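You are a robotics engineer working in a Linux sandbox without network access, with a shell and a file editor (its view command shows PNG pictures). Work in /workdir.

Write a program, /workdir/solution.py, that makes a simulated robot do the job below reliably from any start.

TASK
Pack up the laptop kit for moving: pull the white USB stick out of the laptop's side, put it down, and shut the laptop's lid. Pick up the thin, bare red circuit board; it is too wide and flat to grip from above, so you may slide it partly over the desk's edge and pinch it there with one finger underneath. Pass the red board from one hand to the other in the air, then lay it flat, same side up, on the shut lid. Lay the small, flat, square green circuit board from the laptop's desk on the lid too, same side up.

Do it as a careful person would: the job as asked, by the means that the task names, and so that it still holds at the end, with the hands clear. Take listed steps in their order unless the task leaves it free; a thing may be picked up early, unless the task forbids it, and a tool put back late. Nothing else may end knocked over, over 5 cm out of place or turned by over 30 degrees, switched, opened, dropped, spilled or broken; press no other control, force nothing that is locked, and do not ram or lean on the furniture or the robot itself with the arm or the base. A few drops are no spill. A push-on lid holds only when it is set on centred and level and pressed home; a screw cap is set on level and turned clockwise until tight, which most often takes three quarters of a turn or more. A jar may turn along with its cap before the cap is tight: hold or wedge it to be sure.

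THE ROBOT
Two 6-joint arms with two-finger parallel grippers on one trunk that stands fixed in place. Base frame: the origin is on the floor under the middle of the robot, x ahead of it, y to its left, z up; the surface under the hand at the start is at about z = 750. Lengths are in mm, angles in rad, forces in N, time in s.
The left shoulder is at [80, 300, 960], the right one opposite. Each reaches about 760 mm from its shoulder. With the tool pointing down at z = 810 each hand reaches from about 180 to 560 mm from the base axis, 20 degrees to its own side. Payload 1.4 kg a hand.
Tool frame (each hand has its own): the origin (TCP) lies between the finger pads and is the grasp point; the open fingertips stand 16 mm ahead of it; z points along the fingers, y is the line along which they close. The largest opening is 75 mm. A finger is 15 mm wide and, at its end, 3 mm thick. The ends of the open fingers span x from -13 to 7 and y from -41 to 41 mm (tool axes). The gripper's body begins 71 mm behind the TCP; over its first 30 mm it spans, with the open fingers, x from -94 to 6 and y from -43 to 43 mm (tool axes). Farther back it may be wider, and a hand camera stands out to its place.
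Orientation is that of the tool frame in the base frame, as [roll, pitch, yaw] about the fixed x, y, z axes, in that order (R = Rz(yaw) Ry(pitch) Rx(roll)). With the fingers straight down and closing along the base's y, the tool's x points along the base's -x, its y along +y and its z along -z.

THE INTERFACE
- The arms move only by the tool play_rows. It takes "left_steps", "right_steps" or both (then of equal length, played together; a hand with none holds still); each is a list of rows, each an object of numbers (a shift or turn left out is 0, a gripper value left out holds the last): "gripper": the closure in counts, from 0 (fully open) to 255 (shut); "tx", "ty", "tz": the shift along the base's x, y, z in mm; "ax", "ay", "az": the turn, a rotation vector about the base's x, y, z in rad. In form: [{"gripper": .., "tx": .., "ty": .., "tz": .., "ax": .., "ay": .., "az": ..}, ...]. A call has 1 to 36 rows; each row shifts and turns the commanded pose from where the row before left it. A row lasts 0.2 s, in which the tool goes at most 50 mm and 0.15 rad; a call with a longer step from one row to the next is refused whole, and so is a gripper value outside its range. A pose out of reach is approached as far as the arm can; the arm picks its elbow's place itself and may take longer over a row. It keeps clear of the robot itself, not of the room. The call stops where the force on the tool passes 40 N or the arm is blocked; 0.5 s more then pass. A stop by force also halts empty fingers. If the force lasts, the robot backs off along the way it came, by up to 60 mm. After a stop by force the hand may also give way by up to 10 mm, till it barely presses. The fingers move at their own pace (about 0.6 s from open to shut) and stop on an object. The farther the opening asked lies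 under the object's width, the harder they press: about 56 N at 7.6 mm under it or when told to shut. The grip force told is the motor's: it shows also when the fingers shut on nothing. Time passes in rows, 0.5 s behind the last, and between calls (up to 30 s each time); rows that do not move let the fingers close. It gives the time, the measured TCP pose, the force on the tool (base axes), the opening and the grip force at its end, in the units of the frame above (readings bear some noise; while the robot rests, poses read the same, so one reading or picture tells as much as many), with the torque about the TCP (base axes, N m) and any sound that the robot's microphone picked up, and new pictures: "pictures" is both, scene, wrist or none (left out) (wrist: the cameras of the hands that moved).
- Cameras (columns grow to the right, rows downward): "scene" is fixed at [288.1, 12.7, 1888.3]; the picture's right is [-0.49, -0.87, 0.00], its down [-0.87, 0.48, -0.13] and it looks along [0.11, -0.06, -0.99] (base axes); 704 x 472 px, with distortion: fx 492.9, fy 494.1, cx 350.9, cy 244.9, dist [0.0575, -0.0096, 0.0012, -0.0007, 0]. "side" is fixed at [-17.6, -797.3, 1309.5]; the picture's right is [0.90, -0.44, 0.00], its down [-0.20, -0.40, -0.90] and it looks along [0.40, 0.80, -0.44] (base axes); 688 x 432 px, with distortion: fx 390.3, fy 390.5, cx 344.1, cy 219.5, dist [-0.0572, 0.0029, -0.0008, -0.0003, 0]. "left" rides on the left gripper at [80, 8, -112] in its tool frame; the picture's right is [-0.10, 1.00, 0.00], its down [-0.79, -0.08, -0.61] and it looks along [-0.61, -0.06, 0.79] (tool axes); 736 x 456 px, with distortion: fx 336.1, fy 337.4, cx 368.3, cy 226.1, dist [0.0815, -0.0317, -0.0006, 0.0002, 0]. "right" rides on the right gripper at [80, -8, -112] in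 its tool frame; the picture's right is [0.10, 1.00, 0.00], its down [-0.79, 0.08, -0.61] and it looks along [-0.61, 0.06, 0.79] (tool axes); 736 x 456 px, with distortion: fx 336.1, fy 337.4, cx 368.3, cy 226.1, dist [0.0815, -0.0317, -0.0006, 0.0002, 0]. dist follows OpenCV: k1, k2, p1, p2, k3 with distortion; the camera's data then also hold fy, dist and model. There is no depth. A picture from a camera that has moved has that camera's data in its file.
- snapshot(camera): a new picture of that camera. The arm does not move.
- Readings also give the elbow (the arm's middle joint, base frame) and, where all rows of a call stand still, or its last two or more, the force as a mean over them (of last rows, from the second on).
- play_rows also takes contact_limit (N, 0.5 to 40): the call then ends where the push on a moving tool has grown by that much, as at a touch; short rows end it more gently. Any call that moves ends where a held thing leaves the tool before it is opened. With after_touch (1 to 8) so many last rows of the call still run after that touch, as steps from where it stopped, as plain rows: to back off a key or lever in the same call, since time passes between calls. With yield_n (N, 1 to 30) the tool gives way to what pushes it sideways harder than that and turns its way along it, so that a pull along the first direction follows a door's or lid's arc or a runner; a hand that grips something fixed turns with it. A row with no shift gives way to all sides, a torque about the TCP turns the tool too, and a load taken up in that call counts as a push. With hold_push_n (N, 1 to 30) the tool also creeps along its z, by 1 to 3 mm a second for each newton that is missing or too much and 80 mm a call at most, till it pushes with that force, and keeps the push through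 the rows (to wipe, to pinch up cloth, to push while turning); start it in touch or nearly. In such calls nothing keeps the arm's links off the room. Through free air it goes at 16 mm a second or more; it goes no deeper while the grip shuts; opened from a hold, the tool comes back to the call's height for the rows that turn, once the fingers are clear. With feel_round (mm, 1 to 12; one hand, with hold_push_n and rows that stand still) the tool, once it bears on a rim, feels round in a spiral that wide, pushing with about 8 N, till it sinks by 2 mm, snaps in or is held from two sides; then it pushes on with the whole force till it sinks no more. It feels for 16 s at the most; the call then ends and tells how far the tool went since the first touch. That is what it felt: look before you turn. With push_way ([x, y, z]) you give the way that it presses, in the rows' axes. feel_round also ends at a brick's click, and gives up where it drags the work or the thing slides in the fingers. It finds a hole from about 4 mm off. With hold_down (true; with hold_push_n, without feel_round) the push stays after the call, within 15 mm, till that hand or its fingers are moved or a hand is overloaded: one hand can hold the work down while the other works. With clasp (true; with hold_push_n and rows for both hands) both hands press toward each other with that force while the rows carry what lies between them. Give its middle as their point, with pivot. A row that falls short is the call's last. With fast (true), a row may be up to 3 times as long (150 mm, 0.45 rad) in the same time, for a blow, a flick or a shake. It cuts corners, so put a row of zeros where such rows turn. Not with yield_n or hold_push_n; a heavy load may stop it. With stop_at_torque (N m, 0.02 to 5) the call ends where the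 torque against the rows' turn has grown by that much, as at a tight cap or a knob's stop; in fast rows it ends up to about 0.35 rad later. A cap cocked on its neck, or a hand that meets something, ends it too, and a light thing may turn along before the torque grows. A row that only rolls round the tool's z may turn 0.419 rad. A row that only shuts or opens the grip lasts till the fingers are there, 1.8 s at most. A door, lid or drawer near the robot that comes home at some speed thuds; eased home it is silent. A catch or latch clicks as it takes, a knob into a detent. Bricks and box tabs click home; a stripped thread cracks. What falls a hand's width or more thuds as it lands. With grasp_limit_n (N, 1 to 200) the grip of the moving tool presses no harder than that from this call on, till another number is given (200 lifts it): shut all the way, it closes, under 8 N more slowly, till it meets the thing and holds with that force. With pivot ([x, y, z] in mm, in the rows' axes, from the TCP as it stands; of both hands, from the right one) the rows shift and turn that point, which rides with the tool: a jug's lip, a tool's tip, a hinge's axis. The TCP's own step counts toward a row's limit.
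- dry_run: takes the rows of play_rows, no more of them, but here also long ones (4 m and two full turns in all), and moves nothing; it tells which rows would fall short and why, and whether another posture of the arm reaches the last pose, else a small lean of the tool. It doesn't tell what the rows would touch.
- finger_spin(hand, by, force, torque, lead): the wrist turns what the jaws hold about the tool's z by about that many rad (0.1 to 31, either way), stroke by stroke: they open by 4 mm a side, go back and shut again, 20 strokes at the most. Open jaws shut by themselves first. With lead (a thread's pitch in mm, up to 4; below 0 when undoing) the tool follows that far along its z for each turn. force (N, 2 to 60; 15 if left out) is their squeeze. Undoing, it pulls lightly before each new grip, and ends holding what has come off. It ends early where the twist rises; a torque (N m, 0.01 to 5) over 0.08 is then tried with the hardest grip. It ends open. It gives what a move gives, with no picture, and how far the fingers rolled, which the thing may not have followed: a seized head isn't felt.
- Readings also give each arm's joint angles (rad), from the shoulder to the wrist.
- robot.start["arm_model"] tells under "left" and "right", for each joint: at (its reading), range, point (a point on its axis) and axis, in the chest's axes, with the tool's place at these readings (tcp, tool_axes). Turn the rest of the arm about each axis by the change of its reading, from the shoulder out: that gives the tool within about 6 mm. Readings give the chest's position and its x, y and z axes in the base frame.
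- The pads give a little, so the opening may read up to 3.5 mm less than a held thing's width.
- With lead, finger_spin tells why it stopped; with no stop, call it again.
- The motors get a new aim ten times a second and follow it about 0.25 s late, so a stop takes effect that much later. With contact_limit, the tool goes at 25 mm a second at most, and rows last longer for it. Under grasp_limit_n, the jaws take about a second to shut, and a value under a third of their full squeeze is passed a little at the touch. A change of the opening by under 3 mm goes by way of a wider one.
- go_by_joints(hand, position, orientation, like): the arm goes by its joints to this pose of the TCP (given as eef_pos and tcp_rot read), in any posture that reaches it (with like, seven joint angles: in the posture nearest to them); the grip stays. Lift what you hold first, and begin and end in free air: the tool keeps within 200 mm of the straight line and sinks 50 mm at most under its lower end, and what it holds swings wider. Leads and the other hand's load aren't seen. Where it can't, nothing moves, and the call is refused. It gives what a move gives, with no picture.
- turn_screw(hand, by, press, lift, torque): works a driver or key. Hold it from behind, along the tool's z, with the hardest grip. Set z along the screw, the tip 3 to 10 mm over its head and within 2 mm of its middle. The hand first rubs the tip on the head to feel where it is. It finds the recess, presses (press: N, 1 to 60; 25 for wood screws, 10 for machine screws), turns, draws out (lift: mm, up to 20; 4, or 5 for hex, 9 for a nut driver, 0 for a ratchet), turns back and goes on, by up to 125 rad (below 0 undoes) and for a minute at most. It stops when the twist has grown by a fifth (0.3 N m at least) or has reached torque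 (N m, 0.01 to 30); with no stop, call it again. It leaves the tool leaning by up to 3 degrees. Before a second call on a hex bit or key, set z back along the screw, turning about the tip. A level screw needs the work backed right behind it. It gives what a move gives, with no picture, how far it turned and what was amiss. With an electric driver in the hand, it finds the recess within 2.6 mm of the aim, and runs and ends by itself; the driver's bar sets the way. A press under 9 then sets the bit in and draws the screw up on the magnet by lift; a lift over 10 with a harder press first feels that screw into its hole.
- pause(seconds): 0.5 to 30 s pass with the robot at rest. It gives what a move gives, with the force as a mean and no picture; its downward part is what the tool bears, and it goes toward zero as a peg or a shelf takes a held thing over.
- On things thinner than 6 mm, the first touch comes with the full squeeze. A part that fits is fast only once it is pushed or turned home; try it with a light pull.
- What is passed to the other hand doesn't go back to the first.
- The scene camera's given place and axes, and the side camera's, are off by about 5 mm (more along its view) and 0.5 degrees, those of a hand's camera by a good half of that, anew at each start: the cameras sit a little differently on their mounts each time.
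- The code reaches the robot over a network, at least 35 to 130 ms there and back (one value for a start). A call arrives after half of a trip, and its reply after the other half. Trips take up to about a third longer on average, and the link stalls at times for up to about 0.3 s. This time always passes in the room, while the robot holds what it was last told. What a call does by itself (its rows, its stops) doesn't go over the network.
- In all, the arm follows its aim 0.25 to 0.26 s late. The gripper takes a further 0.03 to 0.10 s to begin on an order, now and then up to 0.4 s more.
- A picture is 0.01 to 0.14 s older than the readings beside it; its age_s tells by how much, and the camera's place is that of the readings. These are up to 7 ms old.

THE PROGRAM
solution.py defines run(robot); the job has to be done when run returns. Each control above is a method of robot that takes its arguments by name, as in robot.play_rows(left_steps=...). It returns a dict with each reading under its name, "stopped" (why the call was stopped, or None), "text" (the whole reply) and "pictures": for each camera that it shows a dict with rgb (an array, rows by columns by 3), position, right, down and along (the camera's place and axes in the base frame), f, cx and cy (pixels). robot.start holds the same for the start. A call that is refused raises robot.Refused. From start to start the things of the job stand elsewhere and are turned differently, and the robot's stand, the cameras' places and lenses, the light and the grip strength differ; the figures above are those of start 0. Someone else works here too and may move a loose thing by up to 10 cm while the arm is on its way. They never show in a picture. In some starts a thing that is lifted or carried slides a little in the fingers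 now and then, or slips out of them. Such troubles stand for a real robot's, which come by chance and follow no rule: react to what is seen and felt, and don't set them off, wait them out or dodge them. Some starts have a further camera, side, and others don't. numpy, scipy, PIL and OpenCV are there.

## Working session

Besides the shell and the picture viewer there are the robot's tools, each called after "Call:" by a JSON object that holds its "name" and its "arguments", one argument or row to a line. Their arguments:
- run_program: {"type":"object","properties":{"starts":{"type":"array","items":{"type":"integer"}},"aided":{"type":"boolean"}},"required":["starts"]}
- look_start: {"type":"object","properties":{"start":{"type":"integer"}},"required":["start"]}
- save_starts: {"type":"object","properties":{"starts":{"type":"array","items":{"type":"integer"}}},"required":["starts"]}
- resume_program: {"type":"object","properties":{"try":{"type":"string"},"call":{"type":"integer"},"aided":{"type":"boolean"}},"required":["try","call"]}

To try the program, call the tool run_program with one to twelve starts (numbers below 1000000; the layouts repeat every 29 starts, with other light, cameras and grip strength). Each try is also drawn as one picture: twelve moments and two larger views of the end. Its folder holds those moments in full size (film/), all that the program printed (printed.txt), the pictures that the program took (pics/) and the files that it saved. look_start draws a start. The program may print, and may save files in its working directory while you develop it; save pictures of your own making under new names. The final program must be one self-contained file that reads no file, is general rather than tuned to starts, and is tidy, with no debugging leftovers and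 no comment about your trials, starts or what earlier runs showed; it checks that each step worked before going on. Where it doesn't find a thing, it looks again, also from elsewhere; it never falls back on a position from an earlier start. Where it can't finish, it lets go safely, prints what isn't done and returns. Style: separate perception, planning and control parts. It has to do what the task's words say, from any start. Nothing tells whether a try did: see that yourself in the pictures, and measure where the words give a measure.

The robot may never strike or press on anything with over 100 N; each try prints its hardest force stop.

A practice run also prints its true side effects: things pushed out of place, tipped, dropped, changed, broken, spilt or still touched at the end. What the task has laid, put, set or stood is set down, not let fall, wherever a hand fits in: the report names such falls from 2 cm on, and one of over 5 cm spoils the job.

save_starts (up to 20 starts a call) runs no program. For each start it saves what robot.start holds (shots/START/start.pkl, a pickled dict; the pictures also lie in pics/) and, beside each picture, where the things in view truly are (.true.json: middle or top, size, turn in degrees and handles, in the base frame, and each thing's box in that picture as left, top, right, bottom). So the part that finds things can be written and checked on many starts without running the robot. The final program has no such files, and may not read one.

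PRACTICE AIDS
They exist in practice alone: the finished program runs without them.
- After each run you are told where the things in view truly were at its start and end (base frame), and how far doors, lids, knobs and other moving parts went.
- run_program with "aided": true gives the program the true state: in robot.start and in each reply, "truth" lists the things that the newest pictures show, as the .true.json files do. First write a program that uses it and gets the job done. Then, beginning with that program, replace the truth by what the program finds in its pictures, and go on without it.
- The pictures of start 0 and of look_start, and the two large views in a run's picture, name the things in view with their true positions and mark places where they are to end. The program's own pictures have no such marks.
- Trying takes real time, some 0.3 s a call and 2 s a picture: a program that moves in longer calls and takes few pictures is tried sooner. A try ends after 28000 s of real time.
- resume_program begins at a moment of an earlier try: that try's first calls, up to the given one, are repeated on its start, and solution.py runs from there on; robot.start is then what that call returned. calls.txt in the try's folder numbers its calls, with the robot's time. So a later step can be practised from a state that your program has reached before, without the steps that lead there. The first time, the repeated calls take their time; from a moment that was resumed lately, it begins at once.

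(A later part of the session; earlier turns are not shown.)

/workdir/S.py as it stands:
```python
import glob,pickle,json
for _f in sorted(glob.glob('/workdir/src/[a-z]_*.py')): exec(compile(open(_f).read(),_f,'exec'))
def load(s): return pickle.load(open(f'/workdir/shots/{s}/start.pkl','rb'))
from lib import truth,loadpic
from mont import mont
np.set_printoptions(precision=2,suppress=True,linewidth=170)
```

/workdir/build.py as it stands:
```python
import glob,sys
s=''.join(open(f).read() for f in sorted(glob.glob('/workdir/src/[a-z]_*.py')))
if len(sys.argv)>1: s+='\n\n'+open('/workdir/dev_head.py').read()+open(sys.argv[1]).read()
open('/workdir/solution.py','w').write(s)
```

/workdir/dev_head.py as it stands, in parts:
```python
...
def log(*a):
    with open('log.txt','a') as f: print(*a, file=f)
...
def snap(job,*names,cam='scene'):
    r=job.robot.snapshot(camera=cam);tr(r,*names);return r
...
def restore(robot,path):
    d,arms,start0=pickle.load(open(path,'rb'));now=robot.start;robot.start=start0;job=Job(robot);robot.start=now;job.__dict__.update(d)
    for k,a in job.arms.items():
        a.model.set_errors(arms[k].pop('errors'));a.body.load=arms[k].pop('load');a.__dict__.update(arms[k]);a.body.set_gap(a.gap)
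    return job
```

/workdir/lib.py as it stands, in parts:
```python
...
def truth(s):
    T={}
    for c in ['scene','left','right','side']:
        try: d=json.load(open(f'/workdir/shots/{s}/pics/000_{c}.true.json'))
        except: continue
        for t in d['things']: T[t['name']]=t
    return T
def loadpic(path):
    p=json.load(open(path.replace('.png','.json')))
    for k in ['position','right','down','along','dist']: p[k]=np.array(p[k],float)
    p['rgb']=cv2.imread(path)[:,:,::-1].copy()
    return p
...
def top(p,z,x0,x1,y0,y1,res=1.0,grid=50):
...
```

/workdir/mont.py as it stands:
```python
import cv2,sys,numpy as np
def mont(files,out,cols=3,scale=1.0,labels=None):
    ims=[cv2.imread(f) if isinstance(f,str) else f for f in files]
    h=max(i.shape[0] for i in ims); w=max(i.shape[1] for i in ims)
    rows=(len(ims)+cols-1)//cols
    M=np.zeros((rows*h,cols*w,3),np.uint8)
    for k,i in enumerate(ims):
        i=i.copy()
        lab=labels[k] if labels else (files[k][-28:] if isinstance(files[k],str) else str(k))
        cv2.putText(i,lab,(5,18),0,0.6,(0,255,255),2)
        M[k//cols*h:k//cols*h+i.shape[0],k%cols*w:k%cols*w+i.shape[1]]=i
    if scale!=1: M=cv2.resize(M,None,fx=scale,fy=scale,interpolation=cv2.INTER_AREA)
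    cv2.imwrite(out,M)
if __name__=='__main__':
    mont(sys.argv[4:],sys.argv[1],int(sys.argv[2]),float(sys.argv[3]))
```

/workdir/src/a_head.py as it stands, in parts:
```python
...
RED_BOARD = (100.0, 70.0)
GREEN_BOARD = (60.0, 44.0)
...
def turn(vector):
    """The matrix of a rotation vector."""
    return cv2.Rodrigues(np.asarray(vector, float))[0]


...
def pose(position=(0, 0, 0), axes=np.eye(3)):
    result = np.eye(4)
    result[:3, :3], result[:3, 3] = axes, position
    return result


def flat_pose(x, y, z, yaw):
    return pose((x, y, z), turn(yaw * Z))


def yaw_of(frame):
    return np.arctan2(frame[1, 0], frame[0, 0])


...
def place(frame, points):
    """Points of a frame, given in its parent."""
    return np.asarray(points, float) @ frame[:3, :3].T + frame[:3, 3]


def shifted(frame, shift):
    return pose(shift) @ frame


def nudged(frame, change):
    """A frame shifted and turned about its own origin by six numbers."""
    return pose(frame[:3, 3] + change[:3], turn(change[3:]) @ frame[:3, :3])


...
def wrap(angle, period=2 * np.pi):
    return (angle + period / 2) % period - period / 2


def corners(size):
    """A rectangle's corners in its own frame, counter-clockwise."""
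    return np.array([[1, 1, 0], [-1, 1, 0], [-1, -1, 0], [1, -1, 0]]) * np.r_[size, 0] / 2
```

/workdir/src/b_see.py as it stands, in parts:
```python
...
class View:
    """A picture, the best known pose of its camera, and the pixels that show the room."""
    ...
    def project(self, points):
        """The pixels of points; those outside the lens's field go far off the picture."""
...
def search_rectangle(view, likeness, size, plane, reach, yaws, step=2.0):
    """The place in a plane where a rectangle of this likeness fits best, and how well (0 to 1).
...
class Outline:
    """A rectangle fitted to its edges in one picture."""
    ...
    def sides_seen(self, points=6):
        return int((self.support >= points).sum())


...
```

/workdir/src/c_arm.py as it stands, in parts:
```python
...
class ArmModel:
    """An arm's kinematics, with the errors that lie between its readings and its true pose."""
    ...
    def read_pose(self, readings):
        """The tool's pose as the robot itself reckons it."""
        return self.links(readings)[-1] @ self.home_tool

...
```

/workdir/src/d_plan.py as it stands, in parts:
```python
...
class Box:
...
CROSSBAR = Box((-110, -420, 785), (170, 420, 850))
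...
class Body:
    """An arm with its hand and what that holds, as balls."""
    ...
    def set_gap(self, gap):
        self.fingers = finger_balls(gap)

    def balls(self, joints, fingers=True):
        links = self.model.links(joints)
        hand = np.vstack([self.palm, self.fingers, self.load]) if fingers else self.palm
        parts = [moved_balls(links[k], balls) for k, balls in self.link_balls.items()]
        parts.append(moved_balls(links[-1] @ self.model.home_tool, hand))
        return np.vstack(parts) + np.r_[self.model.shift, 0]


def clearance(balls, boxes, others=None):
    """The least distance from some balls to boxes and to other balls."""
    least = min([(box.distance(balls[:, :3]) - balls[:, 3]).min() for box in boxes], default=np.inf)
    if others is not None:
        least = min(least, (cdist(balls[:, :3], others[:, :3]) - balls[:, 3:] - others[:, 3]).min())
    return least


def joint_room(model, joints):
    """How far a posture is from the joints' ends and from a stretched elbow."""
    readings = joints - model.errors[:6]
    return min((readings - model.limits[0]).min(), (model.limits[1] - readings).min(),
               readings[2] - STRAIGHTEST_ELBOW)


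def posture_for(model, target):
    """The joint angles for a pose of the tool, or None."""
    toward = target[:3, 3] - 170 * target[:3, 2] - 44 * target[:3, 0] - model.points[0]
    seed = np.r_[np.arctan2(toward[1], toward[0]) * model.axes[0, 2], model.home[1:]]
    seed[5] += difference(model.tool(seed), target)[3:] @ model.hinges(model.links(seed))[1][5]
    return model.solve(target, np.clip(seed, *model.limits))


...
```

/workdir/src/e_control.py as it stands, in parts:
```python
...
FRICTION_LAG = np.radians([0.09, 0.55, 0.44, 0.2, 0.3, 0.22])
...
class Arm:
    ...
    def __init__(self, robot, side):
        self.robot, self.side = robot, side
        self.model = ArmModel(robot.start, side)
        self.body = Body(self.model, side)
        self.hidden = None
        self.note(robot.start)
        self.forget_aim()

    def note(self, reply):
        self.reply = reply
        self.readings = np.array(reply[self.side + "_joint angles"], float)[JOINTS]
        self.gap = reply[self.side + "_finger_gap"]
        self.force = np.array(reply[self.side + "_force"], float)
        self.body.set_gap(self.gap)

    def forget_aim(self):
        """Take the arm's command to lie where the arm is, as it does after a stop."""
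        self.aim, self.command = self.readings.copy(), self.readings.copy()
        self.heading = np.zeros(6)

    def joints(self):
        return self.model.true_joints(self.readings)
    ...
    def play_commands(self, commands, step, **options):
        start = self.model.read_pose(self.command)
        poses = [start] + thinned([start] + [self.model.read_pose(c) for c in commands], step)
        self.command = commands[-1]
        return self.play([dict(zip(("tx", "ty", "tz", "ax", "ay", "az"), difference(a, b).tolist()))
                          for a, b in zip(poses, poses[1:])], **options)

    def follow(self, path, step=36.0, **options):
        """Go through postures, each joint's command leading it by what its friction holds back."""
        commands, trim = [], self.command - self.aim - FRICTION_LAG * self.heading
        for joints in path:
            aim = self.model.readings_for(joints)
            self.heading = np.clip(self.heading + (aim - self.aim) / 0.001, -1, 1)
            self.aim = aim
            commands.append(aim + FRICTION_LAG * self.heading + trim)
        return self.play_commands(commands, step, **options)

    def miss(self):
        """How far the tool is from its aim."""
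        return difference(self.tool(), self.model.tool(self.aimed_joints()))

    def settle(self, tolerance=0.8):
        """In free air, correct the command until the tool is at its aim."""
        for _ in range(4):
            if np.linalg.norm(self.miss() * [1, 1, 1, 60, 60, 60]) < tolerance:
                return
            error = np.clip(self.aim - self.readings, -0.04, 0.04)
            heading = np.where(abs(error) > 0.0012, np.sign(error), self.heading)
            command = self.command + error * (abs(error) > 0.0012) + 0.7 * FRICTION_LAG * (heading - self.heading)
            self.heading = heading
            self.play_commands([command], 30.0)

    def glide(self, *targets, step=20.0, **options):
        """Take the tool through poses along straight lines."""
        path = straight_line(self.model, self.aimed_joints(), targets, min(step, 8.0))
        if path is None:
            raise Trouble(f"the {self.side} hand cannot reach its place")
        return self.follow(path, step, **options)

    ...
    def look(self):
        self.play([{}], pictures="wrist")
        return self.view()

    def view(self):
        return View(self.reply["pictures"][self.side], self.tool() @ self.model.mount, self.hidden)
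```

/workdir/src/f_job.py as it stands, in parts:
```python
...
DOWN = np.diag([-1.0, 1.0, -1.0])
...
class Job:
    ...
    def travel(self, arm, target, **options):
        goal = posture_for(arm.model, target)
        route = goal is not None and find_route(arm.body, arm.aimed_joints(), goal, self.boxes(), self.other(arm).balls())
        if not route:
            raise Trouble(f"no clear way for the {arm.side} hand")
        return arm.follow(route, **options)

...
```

```bash
cd /workdir && cat > t21.py <<'EOF'
from S import *
st=load(0);m=ArmModel(st,'right');b=Body(m,'right');b.set_gap(28)
def axes(head,dip):
    z=np.array([np.cos(head)*np.cos(dip),np.sin(head)*np.cos(dip),-np.sin(dip)]);x=np.array([np.sin(head),-np.cos(head),0])
    return np.array([x,np.cross(z,x),z]).T
for edge in (215,265):
  desk=Box((edge,-900,700),(900,900,750))
  for dip in (15,25,35):
    print('edge',edge,'dip',dip)
    for head in (60,75,90,100,110,120):
        out=[]
        for y in (-340,-370,-400,-430,-460,-490):
            T=pose((edge-20,y,755),axes(np.radians(head),np.radians(dip)));q=posture_for(m,T)
            out.append('%-14s'%('X' if q is None else '%.2f/%d/%d'%(joint_room(m,q),clearance(b.balls(q),[CROSSBAR]),clearance(b.balls(q),[desk]))))
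        print('  ',head,*out,q)
EOF
python3 t21.py
```

```text
edge 215 dip 15
   60 0.31/-35/9     0.32/-35/9     0.32/-21/9     0.30/0/9       0.18/27/9      0.07/56/9      [-1.53  1.25  1.7   1.46  1.03  1.73]
   75 0.34/-35/10    0.36/-23/10    0.27/-9/10     0.16/6/10      0.05/30/10     X              None
   90 0.38/-23/13    0.27/-12/13    0.16/-3/13     0.05/12/13     X              X              None
   100 0.31/-20/-6    0.20/-12/-4    0.10/1/-3      X              X              X              None
   110 0.24/-17/-36   0.15/-5/-35    0.05/2/-34     X              X              X              None
   120 0.19/-12/-49   0.10/-4/-49    0.00/2/-49     X              X              X              None
edge 215 dip 25
   60 0.18/-47/11    0.19/-47/11    0.20/-29/11    0.21/-6/11     0.21/23/11     0.22/52/11     [-1.51  1.08  1.85  1.28  1.05  1.84]
   75 0.24/-47/11    0.26/-31/11    0.28/-16/11    0.29/2/11      0.23/29/11     0.12/56/11     [-1.42  1.15  1.68  1.42  1.2   1.75]
   90 0.30/-31/13    0.32/-17/13    0.33/-7/13     0.22/10/13     0.12/31/13     0.01/56/13     [-1.32  1.2   1.53  1.53  1.34  1.68]
   100 0.33/-27/-11   0.36/-16/-9    0.27/-4/-8     0.16/13/-6     0.06/33/-5     X              None
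   110 0.37/-26/-30   0.31/-12/-30   0.21/0/-31     0.12/13/-31    0.02/33/-31    X              None
   120 0.35/-17/-31   0.26/-7/-31    0.17/2/-31     0.08/15/-31    X              X              None
edge 215 dip 35
   60 0.03/-55/10    0.06/-37/10    0.08/-32/10    0.09/-15/10    0.10/14/10     0.11/44/10     [-1.48  0.92  2.    1.09  1.08  1.95]
   75 0.13/-37/12    0.16/-34/12    0.19/-21/12    0.20/0/12      0.22/26/12     0.23/54/12     [-1.4   0.99  1.84  1.23  1.22  1.83]
   90 0.21/-37/13    0.25/-28/13    0.28/-8/13     0.30/5/13      0.30/30/13     0.20/57/13     [-1.31  1.04  1.7   1.34  1.36  1.72]
   100 0.27/-32/4     0.31/-20/4     0.34/-7/4      0.34/11/4      0.24/32/4      0.14/57/4      [-1.25  1.07  1.63  1.39  1.45  1.66]
   110 0.32/-32/0     0.36/-18/0     0.38/-4/0      0.29/14/0      0.20/34/0      0.10/58/0      [-1.18  1.1   1.57  1.43  1.54  1.59]
   120 0.37/-24/-4    0.41/-12/-4    0.34/0/-4      0.26/15/-4     0.17/36/-4     0.08/58/-4     [-1.12  1.12  1.52  1.46  1.63  1.53]
edge 265 dip 15
   60 0.17/-35/9     0.20/-35/9     0.23/-21/9     0.24/1/9       0.20/30/9      0.08/60/9      [-1.37  1.24  1.67  1.45  0.88  1.8 ]
   75 0.25/-35/10    0.28/-23/10    0.25/-3/10     0.14/20/10     0.03/48/10     X              None
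   90 0.31/-20/13    0.21/-8/13     0.11/11/13     X              X              X              None
   100 0.22/-6/-10    0.12/5/-8      0.02/24/-7     X              X              X              None
   110 0.14/5/-40     0.05/19/-38    X              X              X              X              None
   120 0.06/18/-48    X              X              X              X              X              None
edge 265 dip 25
   60 X              0.01/-41/11    0.05/-25/11    0.08/-6/11     0.10/23/11     0.12/53/11     [-1.35  1.08  1.83  1.24  0.91  1.94]
   75 0.09/-34/11    0.14/-24/11    0.17/-11/11    0.19/13/11     0.21/43/11     0.11/71/11     [-1.27  1.16  1.62  1.42  1.07  1.83]
   90 0.19/-20/9     0.23/-14/12    0.26/6/13      0.18/31/13     0.08/56/13     X              None
   100 0.25/-7/-18    0.29/-3/-15    0.20/17/-13    0.10/39/-11    X              X              None
   110 0.30/2/-29     0.22/10/-30    0.13/29/-30    0.03/48/-30    X              X              None
   120 0.24/14/-30    0.16/26/-30    0.07/39/-31    X              X              X              None
edge 265 dip 35
   60 X              X              X              X              X              X              None
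   75 X              X              0.04/-17/12    0.07/7/12      0.10/35/12     0.13/65/12     [-1.25  1.    1.79  1.23  1.1   1.93]
   90 0.07/-20/13    0.12/-16/13    0.17/1/13      0.20/24/13     0.23/50/13     0.16/77/13     [-1.17  1.07  1.62  1.37  1.25  1.81]
   100 0.15/-9/4      0.20/-9/4      0.24/10/4      0.27/34/4      0.19/58/4      0.09/81/4      [-1.12  1.12  1.52  1.45  1.34  1.73]
   110 0.22/-1/0      0.27/0/0       0.31/21/0      0.22/42/0      0.13/62/0      0.03/83/0      [-1.06  1.16  1.43  1.51  1.44  1.66]
   120 0.29/8/-4      0.33/16/-4     0.25/34/-4     0.17/48/-4     0.08/65/-4     X              None
```

```bash
cd /workdir && cat > t22.py <<'EOF'
from S import *
names=set()
for s in range(29):
    T=truth(s);c=T['laptop']['centre'];r=T.get('bare circuit board');g=T.get('control board');names|=set(T)
    f=lambda t:'%4d %4d (%4d %4d) yaw %4d'%(t['centre'][0],t['centre'][1],t['centre'][0]-c[0]+229,t['centre'][1]-c[1]+450,t['yaw']) if t else ' '*30
    print('%2d'%s,c[:2],' red',f(r),' green',f(g))
print(names)
EOF
python3 t22.py; python3 - <<'EOF'
import sys;sys.path.insert(0,'/workdir')
from lib import *;from mont import mont
L=[]
for s in (0,3,8,17,5,11):
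    st=load(s);L.append(top(st['pictures']['scene'],750,100,760,-800,-150,1.5,100))
mont(L,'/workdir/v/a.png',3)
EOF
```

```text
 0 [494.0, 27.0]  red  373 -271 ( 108  152) yaw  -64  green  359 -404 (  94   19) yaw  150
 1 [494.0, 27.0]  red  373 -243 ( 108  180) yaw  151  green  353 -357 (  88   66) yaw -137
 2 [494.0, -23.0]  red  326 -349 (  61  124) yaw   12  green  445 -436 ( 180   37) yaw  -12
 3 [494.0, 77.0]  red  354 -196 (  89  177) yaw  -69  green  310 -330 (  45   43) yaw   87
 4 [494.0, 77.0]  red  373 -197 ( 108  176) yaw  153  green  346 -313 (  81   60) yaw  -38
 5 [494.0, 27.0]  red  345 -293 (  80  130) yaw -153  green  469 -358 ( 204   65) yaw  176
 6 [444.0, 27.0]  red  269 -273 (  54  150) yaw  -94  green  368 -400 ( 153   23) yaw -171
 7 [494.0, -23.0]  red  368 -294 ( 103  179) yaw  -31  green  390 -404 ( 125   69) yaw  167
 8 [494.0, 77.0]  red  416 -218 ( 151  155) yaw  178  green  326 -320 (  61   53) yaw  -50
 9 [494.0, 77.0]  red  360 -203 (  95  170) yaw   17  green  349 -310 (  84   63) yaw  -54
10 [444.0, -23.0]  red  347 -344 ( 132  129) yaw   -5  green  364 -447 ( 149   26) yaw  -87
11 [494.0, -23.0]  red  309 -332 (  44  141) yaw  113  green  409 -365 ( 144  108) yaw  -81
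12 [494.0, 27.0]  red  316 -290 (  51  133) yaw  168  green  335 -402 (  70   21) yaw   76
13 [494.0, -23.0]  red  372 -294 ( 107  179) yaw  153  green  442 -444 ( 177   29) yaw -132
14 [494.0, 27.0]  red  331 -272 (  66  151) yaw -135  green  298 -403 (  33   20) yaw -113
15 [444.0, 27.0]  red  292 -363 (  77   60) yaw  169  green  408 -404 ( 193   19) yaw   84
16 [444.0, 27.0]  red  329 -285 ( 114  138) yaw   63  green  281 -408 (  66   15) yaw  -15
17 [444.0, 27.0]  red  257 -273 (  42  150) yaw   17  green  383 -256 ( 168  167) yaw -110
18 [444.0, -23.0]  red  357 -414 ( 142   59) yaw   43  green  247 -391 (  32   82) yaw  -25
19 [494.0, -23.0]  red  420 -332 ( 155  141) yaw  -96  green  292 -410 (  27   63) yaw  -43
20 [494.0, 27.0]  red  343 -247 (  78  176) yaw   63  green  347 -382 (  82   41) yaw -134
21 [444.0, 77.0]  red  251 -227 (  36  146) yaw  -89  green  346 -309 ( 131   64) yaw  -14
22 [494.0, 27.0]  red  303 -272 (  38  151) yaw   -5  green  290 -377 (  25   46) yaw  -16
23 [444.0, 27.0]  red  348 -338 ( 133   85) yaw   90  green  255 -290 (  40  133) yaw   92
24 [444.0, 27.0]  red  274 -256 (  59  167) yaw   11  green  315 -397 ( 100   26) yaw   18
25 [444.0, 27.0]  red  338 -291 ( 123  132) yaw -178  green  418 -392 ( 203   31) yaw  174
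26 [494.0, 77.0]  red  359 -194 (  94  179) yaw -137  green  447 -336 ( 182   37) yaw   -4
27 [494.0, -23.0]  red  375 -383 ( 110   90) yaw   96  green  289 -450 (  24   23) yaw   71
28 [494.0, -23.0]  red  320 -332 (  55  141) yaw  -70  green  413 -443 ( 148   30) yaw   33
{'programmer lead', 'phone charger', 'chip programmer', 'upload key', 'bare circuit board', 'laptop lid', 'mouse wheel', 'phone lead connector', 'white usb stick', 'phone lead', 'laptop power key', 'plain power strip', 'mouse receiver', 'control board', 'laptop', 'phone lead plug', 'mouse', 'laptop charging plug'}
```

View /workdir/v/a.png

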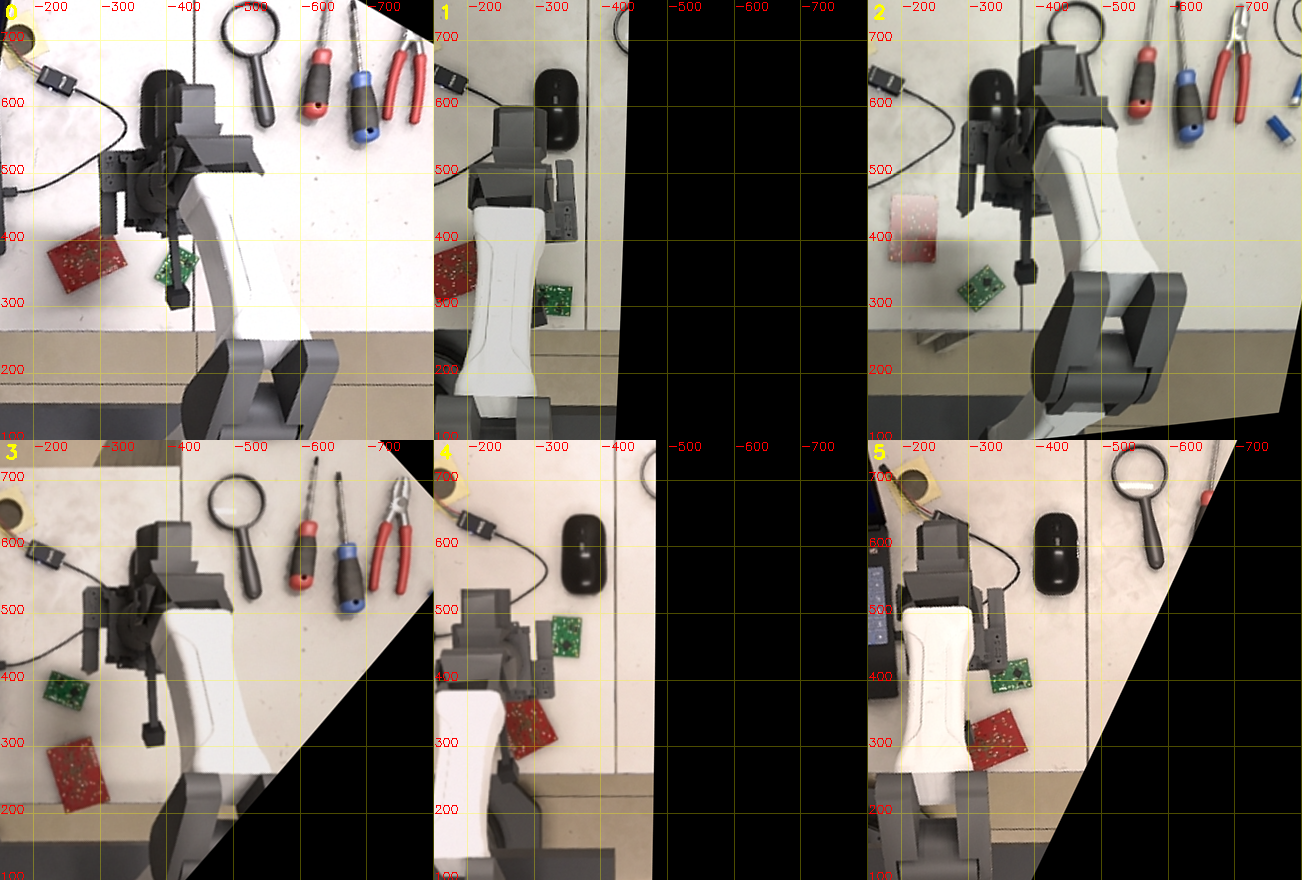

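```bash
cd /workdir && python3 - <<'EOF'
p='src/e_control.py';s=open(p).read()
s=s.replace('''        self.note(robot.start)
        self.forget_aim()
''','''        self.note(robot.start)
        self.forget_aim()
''')
s=s.replace('''        self.heading = np.zeros(6)

    def joints''','''        self.heading, self.trim, self.command_known = np.zeros(6), np.zeros(6), False

    def fix_command(self):
        """In free air, put the command at a known place."""
        if not self.command_known:
            here, readings = self.model.read_pose(self.readings), self.readings
            self.note(self.robot.go_by_joints(
                hand=self.side, position=here[:3, 3].tolist(), like=np.insert(readings, 2, 0).tolist(),
                orientation=Rotation.from_matrix(here[:3, :3]).as_euler("xyz").tolist()))
            self.aim, self.command, self.command_known = readings.copy(), readings.copy(), True

    def joints''')
s=s.replace("        commands, trim = [], self.command - self.aim - FRICTION_LAG * self.heading\n","        commands = []\n").replace("self.heading + trim)","self.heading + self.trim)")
a=s.index('    def settle');b=s.index('    def glide')
s=s[:a]+'''    def settle(self, tolerance=1.5):
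        """In free air, approach the aim anew until the tool is there."""
        for _ in range(5):
            if np.linalg.norm(self.miss()[:3]) < tolerance:
                return
            error = np.clip(self.aim - self.readings, -0.02, 0.02)
            self.trim += 0.25 * error
            self.heading = np.clip(self.heading + error / 0.008, -1, 1)
            self.play_commands([self.aim + FRICTION_LAG * self.heading + self.trim], 30.0)

'''+s[b:]
open(p,'w').write(s)
p='src/f_job.py';s=open(p).read()
s=s.replace('''        goal = posture_for(arm.model, target)
''','''        arm.fix_command()
        goal = posture_for(arm.model, target)
''')
open(p,'w').write(s)
EOF
cat >> dev_head.py <<'EOF'
def tpose(reply,name):
    t=[t for t in reply['truth'] if t['name']==name][0];return flat_pose(*t['centre'],np.radians(t['yaw']))
def reach(job,a,F,local):
    c=[F@pose((0,0,0),turn(k*Z))@local for k in (0,np.pi)];q=[posture_for(a.model,t) for t in c]
    return c[int(np.argmax([-9 if x is None else joint_room(a.model,x) for x in q]))]
EOF
cat > x4.py <<'EOF'
def run(robot):
    job=restore(robot,'/workdir/runs/007_start0/lid.pkl');a=job.arms['right'];K=job.keyboard
    for b in job.arms.values(): b.forget_aim()
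    r=snap(job,'board');R=tpose(r,'bare circuit board');G=tpose(r,'control board');rec=[]
    a.set_gap(0)
    for y in (-470,-350):
        job.travel(a,pose((300,y,780),DOWN));st('above',a);a.settle();st('settled',a)
        a.glide(pose((300,y,752),DOWN),step=6);st('touch',a);rec.append((a.command,a.readings,a.force,a.reply['right_wrist_torque']))
        a.glide(pose((300,y,790),DOWN))
    a.set_gap(75)
    # low views
    for F in (R,G):
        for yaw,lean in ((0,0),(1.2,0.5),(-1.2,.5)):
            ax=turn(yaw*Z)@turn(-lean*Y)@DOWN
            try: job.travel(a,pose(F[:3,3]+(0,0,32)-30*turn(yaw*Z)@X*(lean>0),ax));v=a.look();rec.append(v.frame);st('view',a)
            except Trouble as e: log(e)
    # press and drag
    a.set_gap(0);g=reach(job,a,R,pose((0,0,17),DOWN));job.travel(a,shifted(g,15*Z));a.settle()
    g=shifted(g,-14*Z);a.glide(g,step=6);st('press',a)
    for d in ((-20,0,0),(-40,0,0),(-40,-40,0)):
        a.glide(shifted(g,d),step=6);st('drag',a);snap(job,'bare',cam='side');rec.append((a.command,a.readings,a.force,a.reply['right_wrist_torque']))
    g=shifted(g,d);g=nudged(g,np.r_[0,0,0,0,0,.5]);a.glide(g,step=6);st('twist',a);snap(job,'bare',cam='side')
    a.glide(shifted(g,40*Z),step=6);st('up',a);snap(job,'bare',cam='side')
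    pickle.dump(rec,open('rec.pkl','wb'))
EOF
python3 build.py x4.py
```

```text
(no output)
```

Call:
{"name": "resume_program", "arguments": {
  "try": "007_start0",
  "call": 82,
  "aided": true
}}

```text
start 0: the program ran to its end; ended at 214 s after 40 calls; force stops 0; side effects: none; picture: runs/008_start0/film.png
truly, at the start (base frame, mm): white usb stick middle [486.0, 249.0, 761.0], turned 3.0 degrees; laptop lid middle [661.0, 48.0, 890.0], turned to 109.0 degrees (shut 0.0, open 109.0); bare circuit board middle [373.0, -271.0, 753.0], turned -64.0 degrees; laptop middle [494.0, 27.0, 761.0], turned 3.0 degrees; control board middle [359.0, -404.0, 755.0], turned 150.0 degrees; mouse receiver middle [448.0, 228.0, 761.0], turned 3.0 degrees; phone lead middle [383.0, 391.0, 758.0]; programmer lead middle [540.0, -266.0, 753.0]; laptop charging plug middle [571.0, 234.0, 761.0], turned 3.0 degrees; upload key middle [574.0, 201.0, 773.0], slid to -0.0 (shut 0.0, open 1.0); phone lead plug middle [549.0, 475.0, 843.0], turned -28.0 degrees; mouse middle [590.0, -385.0, 769.0], turned 0.0 degrees; phone charger middle [549.0, 475.0, 806.0], turned -28.0 degrees; phone lead connector middle [625.0, 298.0, 753.0], turned -59.0 degrees; mouse wheel middle [621.0, -385.0, 773.0], turned to 0.0 degrees (shut 0.0, open 360.0); plain power strip middle [592.0, 451.0, 764.0], turned -28.0 degrees
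truly, at the end (base frame, mm): white usb stick middle [486.0, 286.0, 754.0], turned 5.0 degrees; laptop lid middle [495.0, 38.0, 779.0], turned to -0.0 degrees (shut 0.0, open 109.0); bare circuit board middle [345.0, -306.0, 753.0], turned -62.0 degrees; laptop middle [494.0, 27.0, 761.0], turned 3.0 degrees; control board middle [359.0, -404.0, 755.0], turned 150.0 degrees; phone lead middle [383.0, 391.0, 758.0]; mouse receiver middle [448.0, 228.0, 761.0], turned 3.0 degrees; programmer lead middle [540.0, -266.0, 753.0]; mouse middle [590.0, -385.0, 769.0], turned 0.0 degrees; phone lead plug middle [549.0, 475.0, 843.0], turned -28.0 degrees; phone charger middle [549.0, 475.0, 806.0], turned -28.0 degrees; laptop charging plug middle [571.0, 234.0, 761.0], turned 3.0 degrees; chip programmer middle [635.0, -226.0, 756.0], turned -24.0 degrees; plain power strip middle [592.0, 451.0, 764.0], turned -28.0 degrees; phone lead connector middle [625.0, 298.0, 753.0], turned -59.0 degrees; laptop charging lead middle [671.0, 336.0, 770.0]
truly, parts that move: laptop lid turns from 0 (shut) to 109 (open) degrees: 109 at the start, -0 to 109.2 on the way, -0 at the end; upload key slides from 0 (shut) to 1 (open) mm: -0 at the start, -0 to -0 on the way, -0 at the end; mouse wheel turns from 0 (shut) to 360 (open) degrees: 0 at the start, 0 to 0 on the way, 0 at the end; laptop power key slides from 0 (shut) to 1 (open) mm: -0 at the start, -0 to -0 on the way, -0 at the end
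```

```bash
cd /workdir && cat runs/008_start0/log.txt | cut -c1-200; cat runs/008_start0/printed.txt | tail; ls runs/008_start0/pics/*right.png; python3 mont.py v/a.png 2 1 $(ls runs/008_start0/pics/*right.png | tail -6)
```

```text
   truth {'name': 'bare circuit board', 'centre': [373.0, -271.0, 753.0], 'yaw': -64.0, 'tilt': 0, 'foot_top_z': [750.0, 756.0]}
   truth {'name': 'control board', 'centre': [359.0, -404.0, 755.0], 'yaw': 150.0, 'tilt': 0, 'foot_top_z': [750.0, 760.0]}
above t148.8 tool [ 299.8 -467.9  777.6] miss [ 0.1 -2.   2.4 -0.  -0.1 -0.3] F [0.1 1.2 1.8] gap 0.1 37.4  
settled t150.5 tool [ 300.3 -469.6  779.7] miss [-0.4 -0.3  0.3 -0.1 -0.1 -0.1] F [-1.4  0.8 -1.4] gap 0.1 37.2  
touch t152.7 tool [ 300.2 -470.4  766.5] miss [ -0.3   0.4 -14.5  -0.2   0.1   0. ] F [-1.6  1.6 13.5] gap 0.1 37.0  
above t156.6 tool [ 300.9 -348.9  779.4] miss [-0.9 -1.1  0.6 -0.4  0.  -0.1] F [-0.7  0.1  3.7] gap 0.1 37.6  
settled t157.3 tool [ 300.  -349.2  778.8] miss [-0.1 -0.7  1.2 -0.2  0.1  0.1] F [-0.3 -0.2 -0.4] gap 0.1 37.0  
touch t159.3 tool [ 299.9 -349.7  765.8] miss [  0.   -0.3 -13.8  -0.2   0.    0.2] F [-1.5  0.5 15.4] gap 0.1 37.7  
view t165.0 tool [ 373.5 -271.8  786.6] miss [-0.6  0.8 -1.7 -0.1  0.2  0.1] F [ 0.  -0.7  1. ] gap 74.5 0.0  
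view t169.5 tool [ 361.5 -300.5  784.5] miss [ 0.6  1.5  0.4  0.3 -0.3  0.1] F [0.  0.1 1.6] gap 74.5 0.0  
view t176.2 tool [ 361.3 -241.9  788. ] miss [ 0.7 -1.2 -3.  -0.1  0.   0. ] F [-0.3  0.1  1.1] gap 74.5 0.0  
view t180.7 tool [ 358.6 -405.5  788.3] miss [ 0.3  1.5 -1.3  0.2 -0.   0.4] F [-0.6  0.2  1.9] gap 74.5 0.0  
view t185.1 tool [ 346.  -432.1  787.2] miss [ 1.9  0.3 -0.2  0.  -0.1 -0.1] F [ 0.4 -0.5  2. ] gap 74.5 0.0  
view t191.7 tool [ 345.6 -375.5  789.9] miss [ 2.4 -0.5 -2.9  0.  -0.4 -0.1] F [-0.2 -1.8  2.3] gap 74.5 0.0  
press t199.0 tool [ 373.  -271.5  770.7] miss [ -0.1   0.5 -14.7  -0.2   0.3   0.1] F [-3.3 -0.8 13.2] gap 0.2 43.3  
drag t200.8 tool [ 371.4 -272.2  771.5] miss [-18.5   1.2 -15.5  -0.5   4.    0.2] F [4.  0.1 6.9] gap 0.2 43.5  
   truth {'name': 'bare circuit board', 'centre': [373.0, -271.0, 753.0], 'yaw': -64.0, 'tilt': 0, 'foot_top_z': [750.0, 756.0]}
drag t202.7 tool [ 363.9 -271.   771.1] miss [-31.   -0.  -15.1  -0.9   6.7   0.2] F [ 4.1 -0.1  6.5] gap 0.2 43.1  
   truth {'name': 'bare circuit board', 'centre': [368.0, -269.0, 753.0], 'yaw': -64.0, 'tilt': 0, 'foot_top_z': [750.0, 756.0]}
drag t205.2 tool [ 351.6 -300.1  770.5] miss [-18.7 -10.8 -14.5  -3.3   3.9  -0.2] F [-0.4  4.1  9. ] gap 0.2 43.2  
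   truth {'name': 'bare circuit board', 'centre': [354.0, -296.0, 753.0], 'yaw': -63.0, 'tilt': 0, 'foot_top_z': [750.0, 756.0]}
twist t211.3 tool [ 349.5 -301.4  770.8] miss [-16.6  -9.6 -14.8  -3.8   3.2   1. ] F [-1.5  0.5 10. ] gap 0.2 42.7  
   truth {'name': 'bare circuit board', 'centre': [353.0, -297.0, 753.0], 'yaw': -63.0, 'tilt': 0, 'foot_top_z': [750.0, 756.0]}
up t214.0 tool [ 334.6 -311.   797.7] miss [-1.6 -0.  -1.7 -0.4  0.4 -0.1] F [ 1.9  0.5 -3.3] gap 0.2 42.8  
   truth {'name': 'bare circuit board', 'centre': [345.0, -306.0, 753.0], 'yaw': -62.0, 'tilt': 0, 'foot_top_z': [750.0, 756.0]}
runs/008_start0/pics/125_right.png
runs/008_start0/pics/127_right.png
runs/008_start0/pics/130_right.png
runs/008_start0/pics/133_right.png
runs/008_start0/pics/135_right.png
runs/008_start0/pics/138_right.png
```

View /workdir/v/a.png

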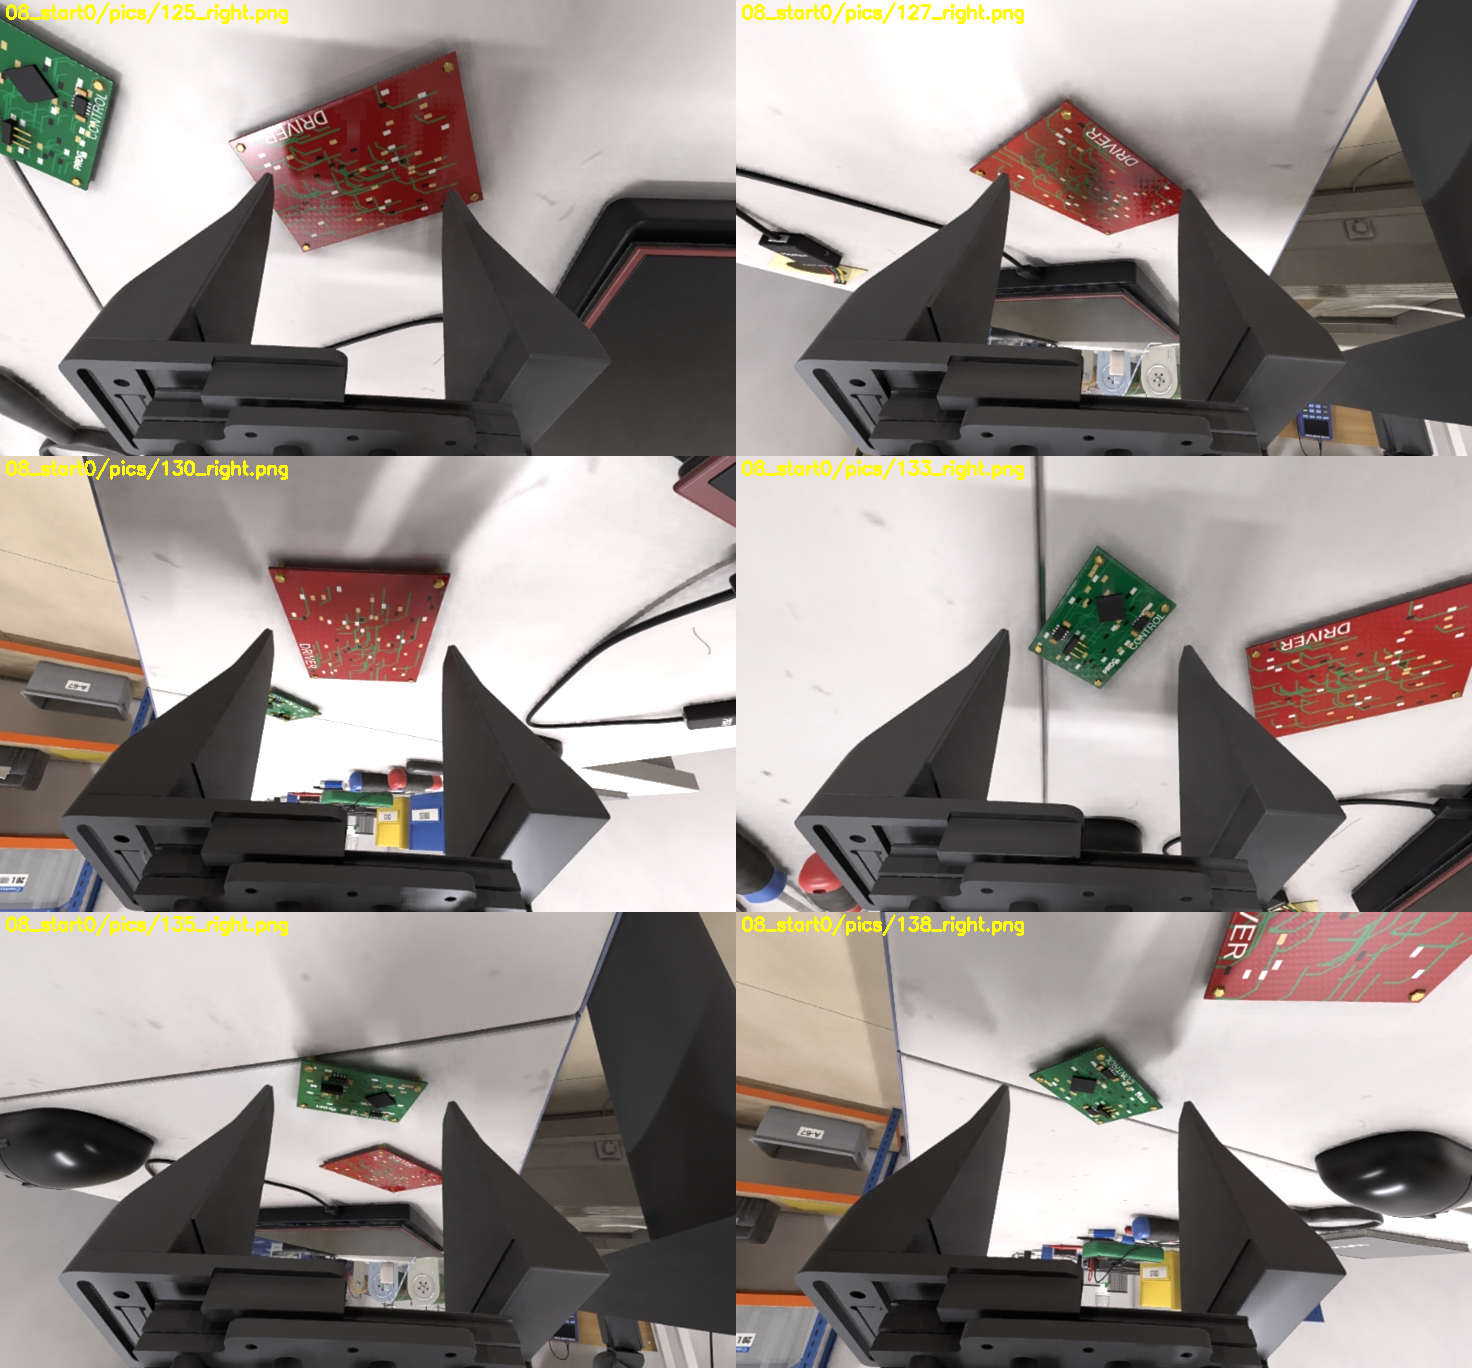

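```bash
cd /workdir && cat >> src/b_see.py <<'EOF'


BOARDS = {"red": (RED_BOARD, redness), "green": (GREEN_BOARD, greenness)}


def find_board(view, colour, level, reach):
    """The outline of a board that lies flat within reach of a level frame's origin, or None."""
    size, likeness = BOARDS[colour][0], BOARDS[colour][1](view)
    rough, fit = search_rectangle(view, likeness, size, level, reach, np.arange(0, np.pi, 0.087), 2.5)
    if fit < 0.25:
        return None
    pixels_per_mm = view.lens[0, 0] / np.linalg.norm(rough[:3, 3] - view.frame[:3, 3])
    spans = (max(6 * pixels_per_mm, 4), max(2.5 * pixels_per_mm, 3))
    outline = Outline(view, likeness, size, rough, np.array([4, 4, 1.0, 0.01, 0.01, 0.08]), spans)
    outline.fit = fit
    return outline if outline.sides_seen() >= 3 else None
EOF
cat >> S.py <<'EOF'
exec(open('/workdir/dev_head.py').read().split('def log')[0]);np.set_printoptions(precision=2)
def draw(v,F,size,im=None,col=(0,255,255)):
    im=v.rgb[:,:,::-1].astype(np.uint8).copy() if im is None else im
    C=place(F,corners(size))
    for a,b in zip(C,np.roll(C,1,0)):
        for p in v.project(np.linspace(a,b,25)): cv2.circle(im,tuple(int(round(x)) for x in p),1,col,-1)
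    return im
EOF
cat > t23.py <<'EOF'
from S import *
rec=[r for r in pickle.load(open('runs/008_start0/rec.pkl','rb')) if isinstance(r,np.ndarray)]
hid=pickle.load(open('runs/007_start0/lid.pkl','rb'))[1]['right']['hidden']
for F,f in zip(rec,sorted(glob.glob('runs/008_start0/pics/*right.png'))[-6:]):
    v=View(loadpic(f),F,hid)
    for col in BOARDS:
        t=time.time();o=find_board(v,col,flat_pose(350,-330,755.3,0),(200,200))
        print(f[-13:],col,o and (o.frame[:3,3],np.degrees(wrap(yaw_of(o.frame),np.pi)).round(1),o.support,round(o.fit,2),np.degrees(o.frame[:2,2])),round(time.time()-t,2))
for s in range(40):
    st=load(s);T=truth(s);out=[]
    for cam in ('scene','right'):
        v=View(st['pictures'][cam])
        for col,n in (('red','bare circuit board'),('green','control board')):
            o=find_board(v,col,flat_pose(370,-330,754.6,0),(180,200))
            out.append('%-22s'%('-' if o is None else '%.2f %4.0f %4.0f %4.0f'%(o.fit,*(o.frame[:2,3]-T[n]['centre'][:2]),wrap(np.degrees(yaw_of(o.frame))-T[n]['yaw'],180))))
    print('%2d'%s,*out)
EOF
python3 t23.py
```

```text
125_right.png red (array([ 372.55, -270.63,  755.45]), np.float64(-63.4), array([20, 19, 22, 24]), np.float32(0.67), array([0.57, 0.21])) 0.12
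125_right.png green (array([ 359.21, -404.25,  755.47]), np.float64(-29.8), array([ 0, 17, 20, 20]), np.float32(0.51), array([-0.07,  0.12])) 0.07
127_right.png red (array([ 373.05, -274.52,  756.86]), np.float64(-63.8), array([18, 18, 22, 19]), np.float32(0.71), array([-0.02,  0.14])) 0.08
127_right.png green None 0.04
130_right.png red (array([ 373.72, -271.24,  755.74]), np.float64(-63.8), array([24, 22, 24, 16]), np.float32(0.72), array([0.18, 0.15])) 0.08
130_right.png green (array([ 360.17, -407.21,  755.39]), np.float64(-29.6), array([ 6, 24, 19,  0]), np.float32(0.35), array([ 0.05, -0.1 ])) 0.07
133_right.png red (array([ 372.63, -272.  ,  754.79]), np.float64(-63.8), array([16, 17, 23,  5]), np.float32(0.7), array([0.48, 0.3 ])) 0.06
133_right.png green (array([ 357.7 , -404.89,  756.07]), np.float64(-30.3), array([20, 24, 24, 24]), np.float32(0.69), array([0.24, 0.1 ])) 0.06
135_right.png red (array([ 364.7 , -298.72,  762.34]), np.float64(-64.9), array([17, 20, 24, 19]), np.float32(0.73), array([-0.92,  0.35])) 0.07
135_right.png green (array([ 358.39, -403.53,  755.58]), np.float64(-30.3), array([18, 24, 23, 24]), np.float32(0.67), array([0.01, 0.34])) 0.08
138_right.png red None 0.03
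138_right.png green (array([ 359.01, -404.81,  755.34]), np.float64(-29.5), array([23, 24, 17, 21]), np.float32(0.62), array([0.02, 0.07])) 0.07
 0 0.77   -1   -7    0    0.42   -0   -8    2    0.72   -1   -1   -1    0.35   -3   -2   -1   
 1 0.78   -2    2   -0    0.80   -2    3   -1    0.72   10   -2    0    0.43    7   -1   -1   
 2 0.73    4   10   -0    0.67    4   11    0    0.31   10    1   -1    0.43   10   -2   -2   
 3 -                      0.63    1    3   -2    0.71    9   -1   -5    -                     
 4 0.66   -5   -2   -0    0.55   -6   -2    0    0.74    7   -1   -5    -                     
 5 -                      0.82   -4   10    0    0.40  -14    7   -3    0.38  -18    3   -3   
 6 0.78   -8   16    0    0.73   -8   18   -1    -                      -                     
 7 0.78   -4    1   -0    -                      0.64    3   -7    3    -                     
 8 -                      0.67    1    2    0    0.79  -16    1    2    -                     
 9 0.79   14    1    1    0.74   15    2    1    0.75   18    5   -2    0.62   13    6   -3   
10 0.79    4   -5    0    0.62    6  -28    3    -                      0.58   11   -6    3   
11 0.61   -2    2   -0    0.62   -3    3    0    -                      -                     
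12 0.76  -16   -8    0    0.65  -20    4  -74    -                      -                     
13 0.53   -1    9   -1    0.56   -2   10    1    0.64   -1    1   -5    0.52  -13   -5   -5   
14 0.54  -12   -1   -1    0.73  -14   -2    0    -                      -                     
15 0.77    9   -1    0    0.82    9   -1    1    -                      -                     
16 0.64    8   -1    1    0.60    9    1   -1    -                      -                     
17 0.78    1    8    0    0.77    1    8    1    -                      0.69   -8   -2    1   
18 0.61  -13    8    1    0.80  -12    6    1    -                      -                     
19 -                      0.59   -3  -10   -1    -                      -                     
20 0.76   -2    3   -0    0.69   -2    3   -0    -                      -                     
21 0.79   -7    9   -0    0.75   -7   10   -1    -                      0.45   -1    7   -1   
22 0.77    9    6    0    0.67    9    7   -0    -                      -                     
23 0.79   12   -2   -1    0.79   12   -2    0    0.61   17   -1    1    -                     
24 0.79    5   -9    0    0.63    2    1  -11    -                      -                     
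25 0.42  -11   -5   -1    0.45  -12  -22   11    0.41   -4    2   -0    -                     
26 0.78   -0    9    0    -                      0.65   -0    1    0    -                     
27 0.78    2   -4    0    0.80    1   -4    0    -                      -                     
28 0.67   -8    2    0    0.79   -8    3    0    -                      0.39   -2   -4    1   
29 -                      0.76  -10   -1   -0    0.76    2    1   -1    0.35   -0    1   -1   
30 0.78    3   -3   -0    0.66    3   -2   -1    0.71    4   -4    0    0.47    3   -4   -0   
31 0.79   -6    5   -1    0.75   -6    5   -0    0.28    4   -2   -1    0.41    4   -6   -2   
32 -                      0.79   -0  -11   -0    0.69    5   -2   -5    -                     
33 0.80    4   15    0    0.55    2   26  -89    0.74    7   -3   -6    -                     
34 0.74   11   10   -0    -                      0.40  -12    4   -3    0.38  -18   -0   -3   
35 0.80    4   -6    0    0.54    5   -5    0    -                      -                     
36 0.76   14   12    1    -                      0.61    1  -10    3    -                     
37 -                      0.68  -13    9    0    0.78  -21   -1    2    -                     
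38 0.79    2   -4   -0    0.66    1   -3    0    0.72   16    8   -1    0.60   10    8   -3   
39 0.55   -9   -6   -1    -                      0.27   -5   -6    4    0.54    7  -11    3   
```

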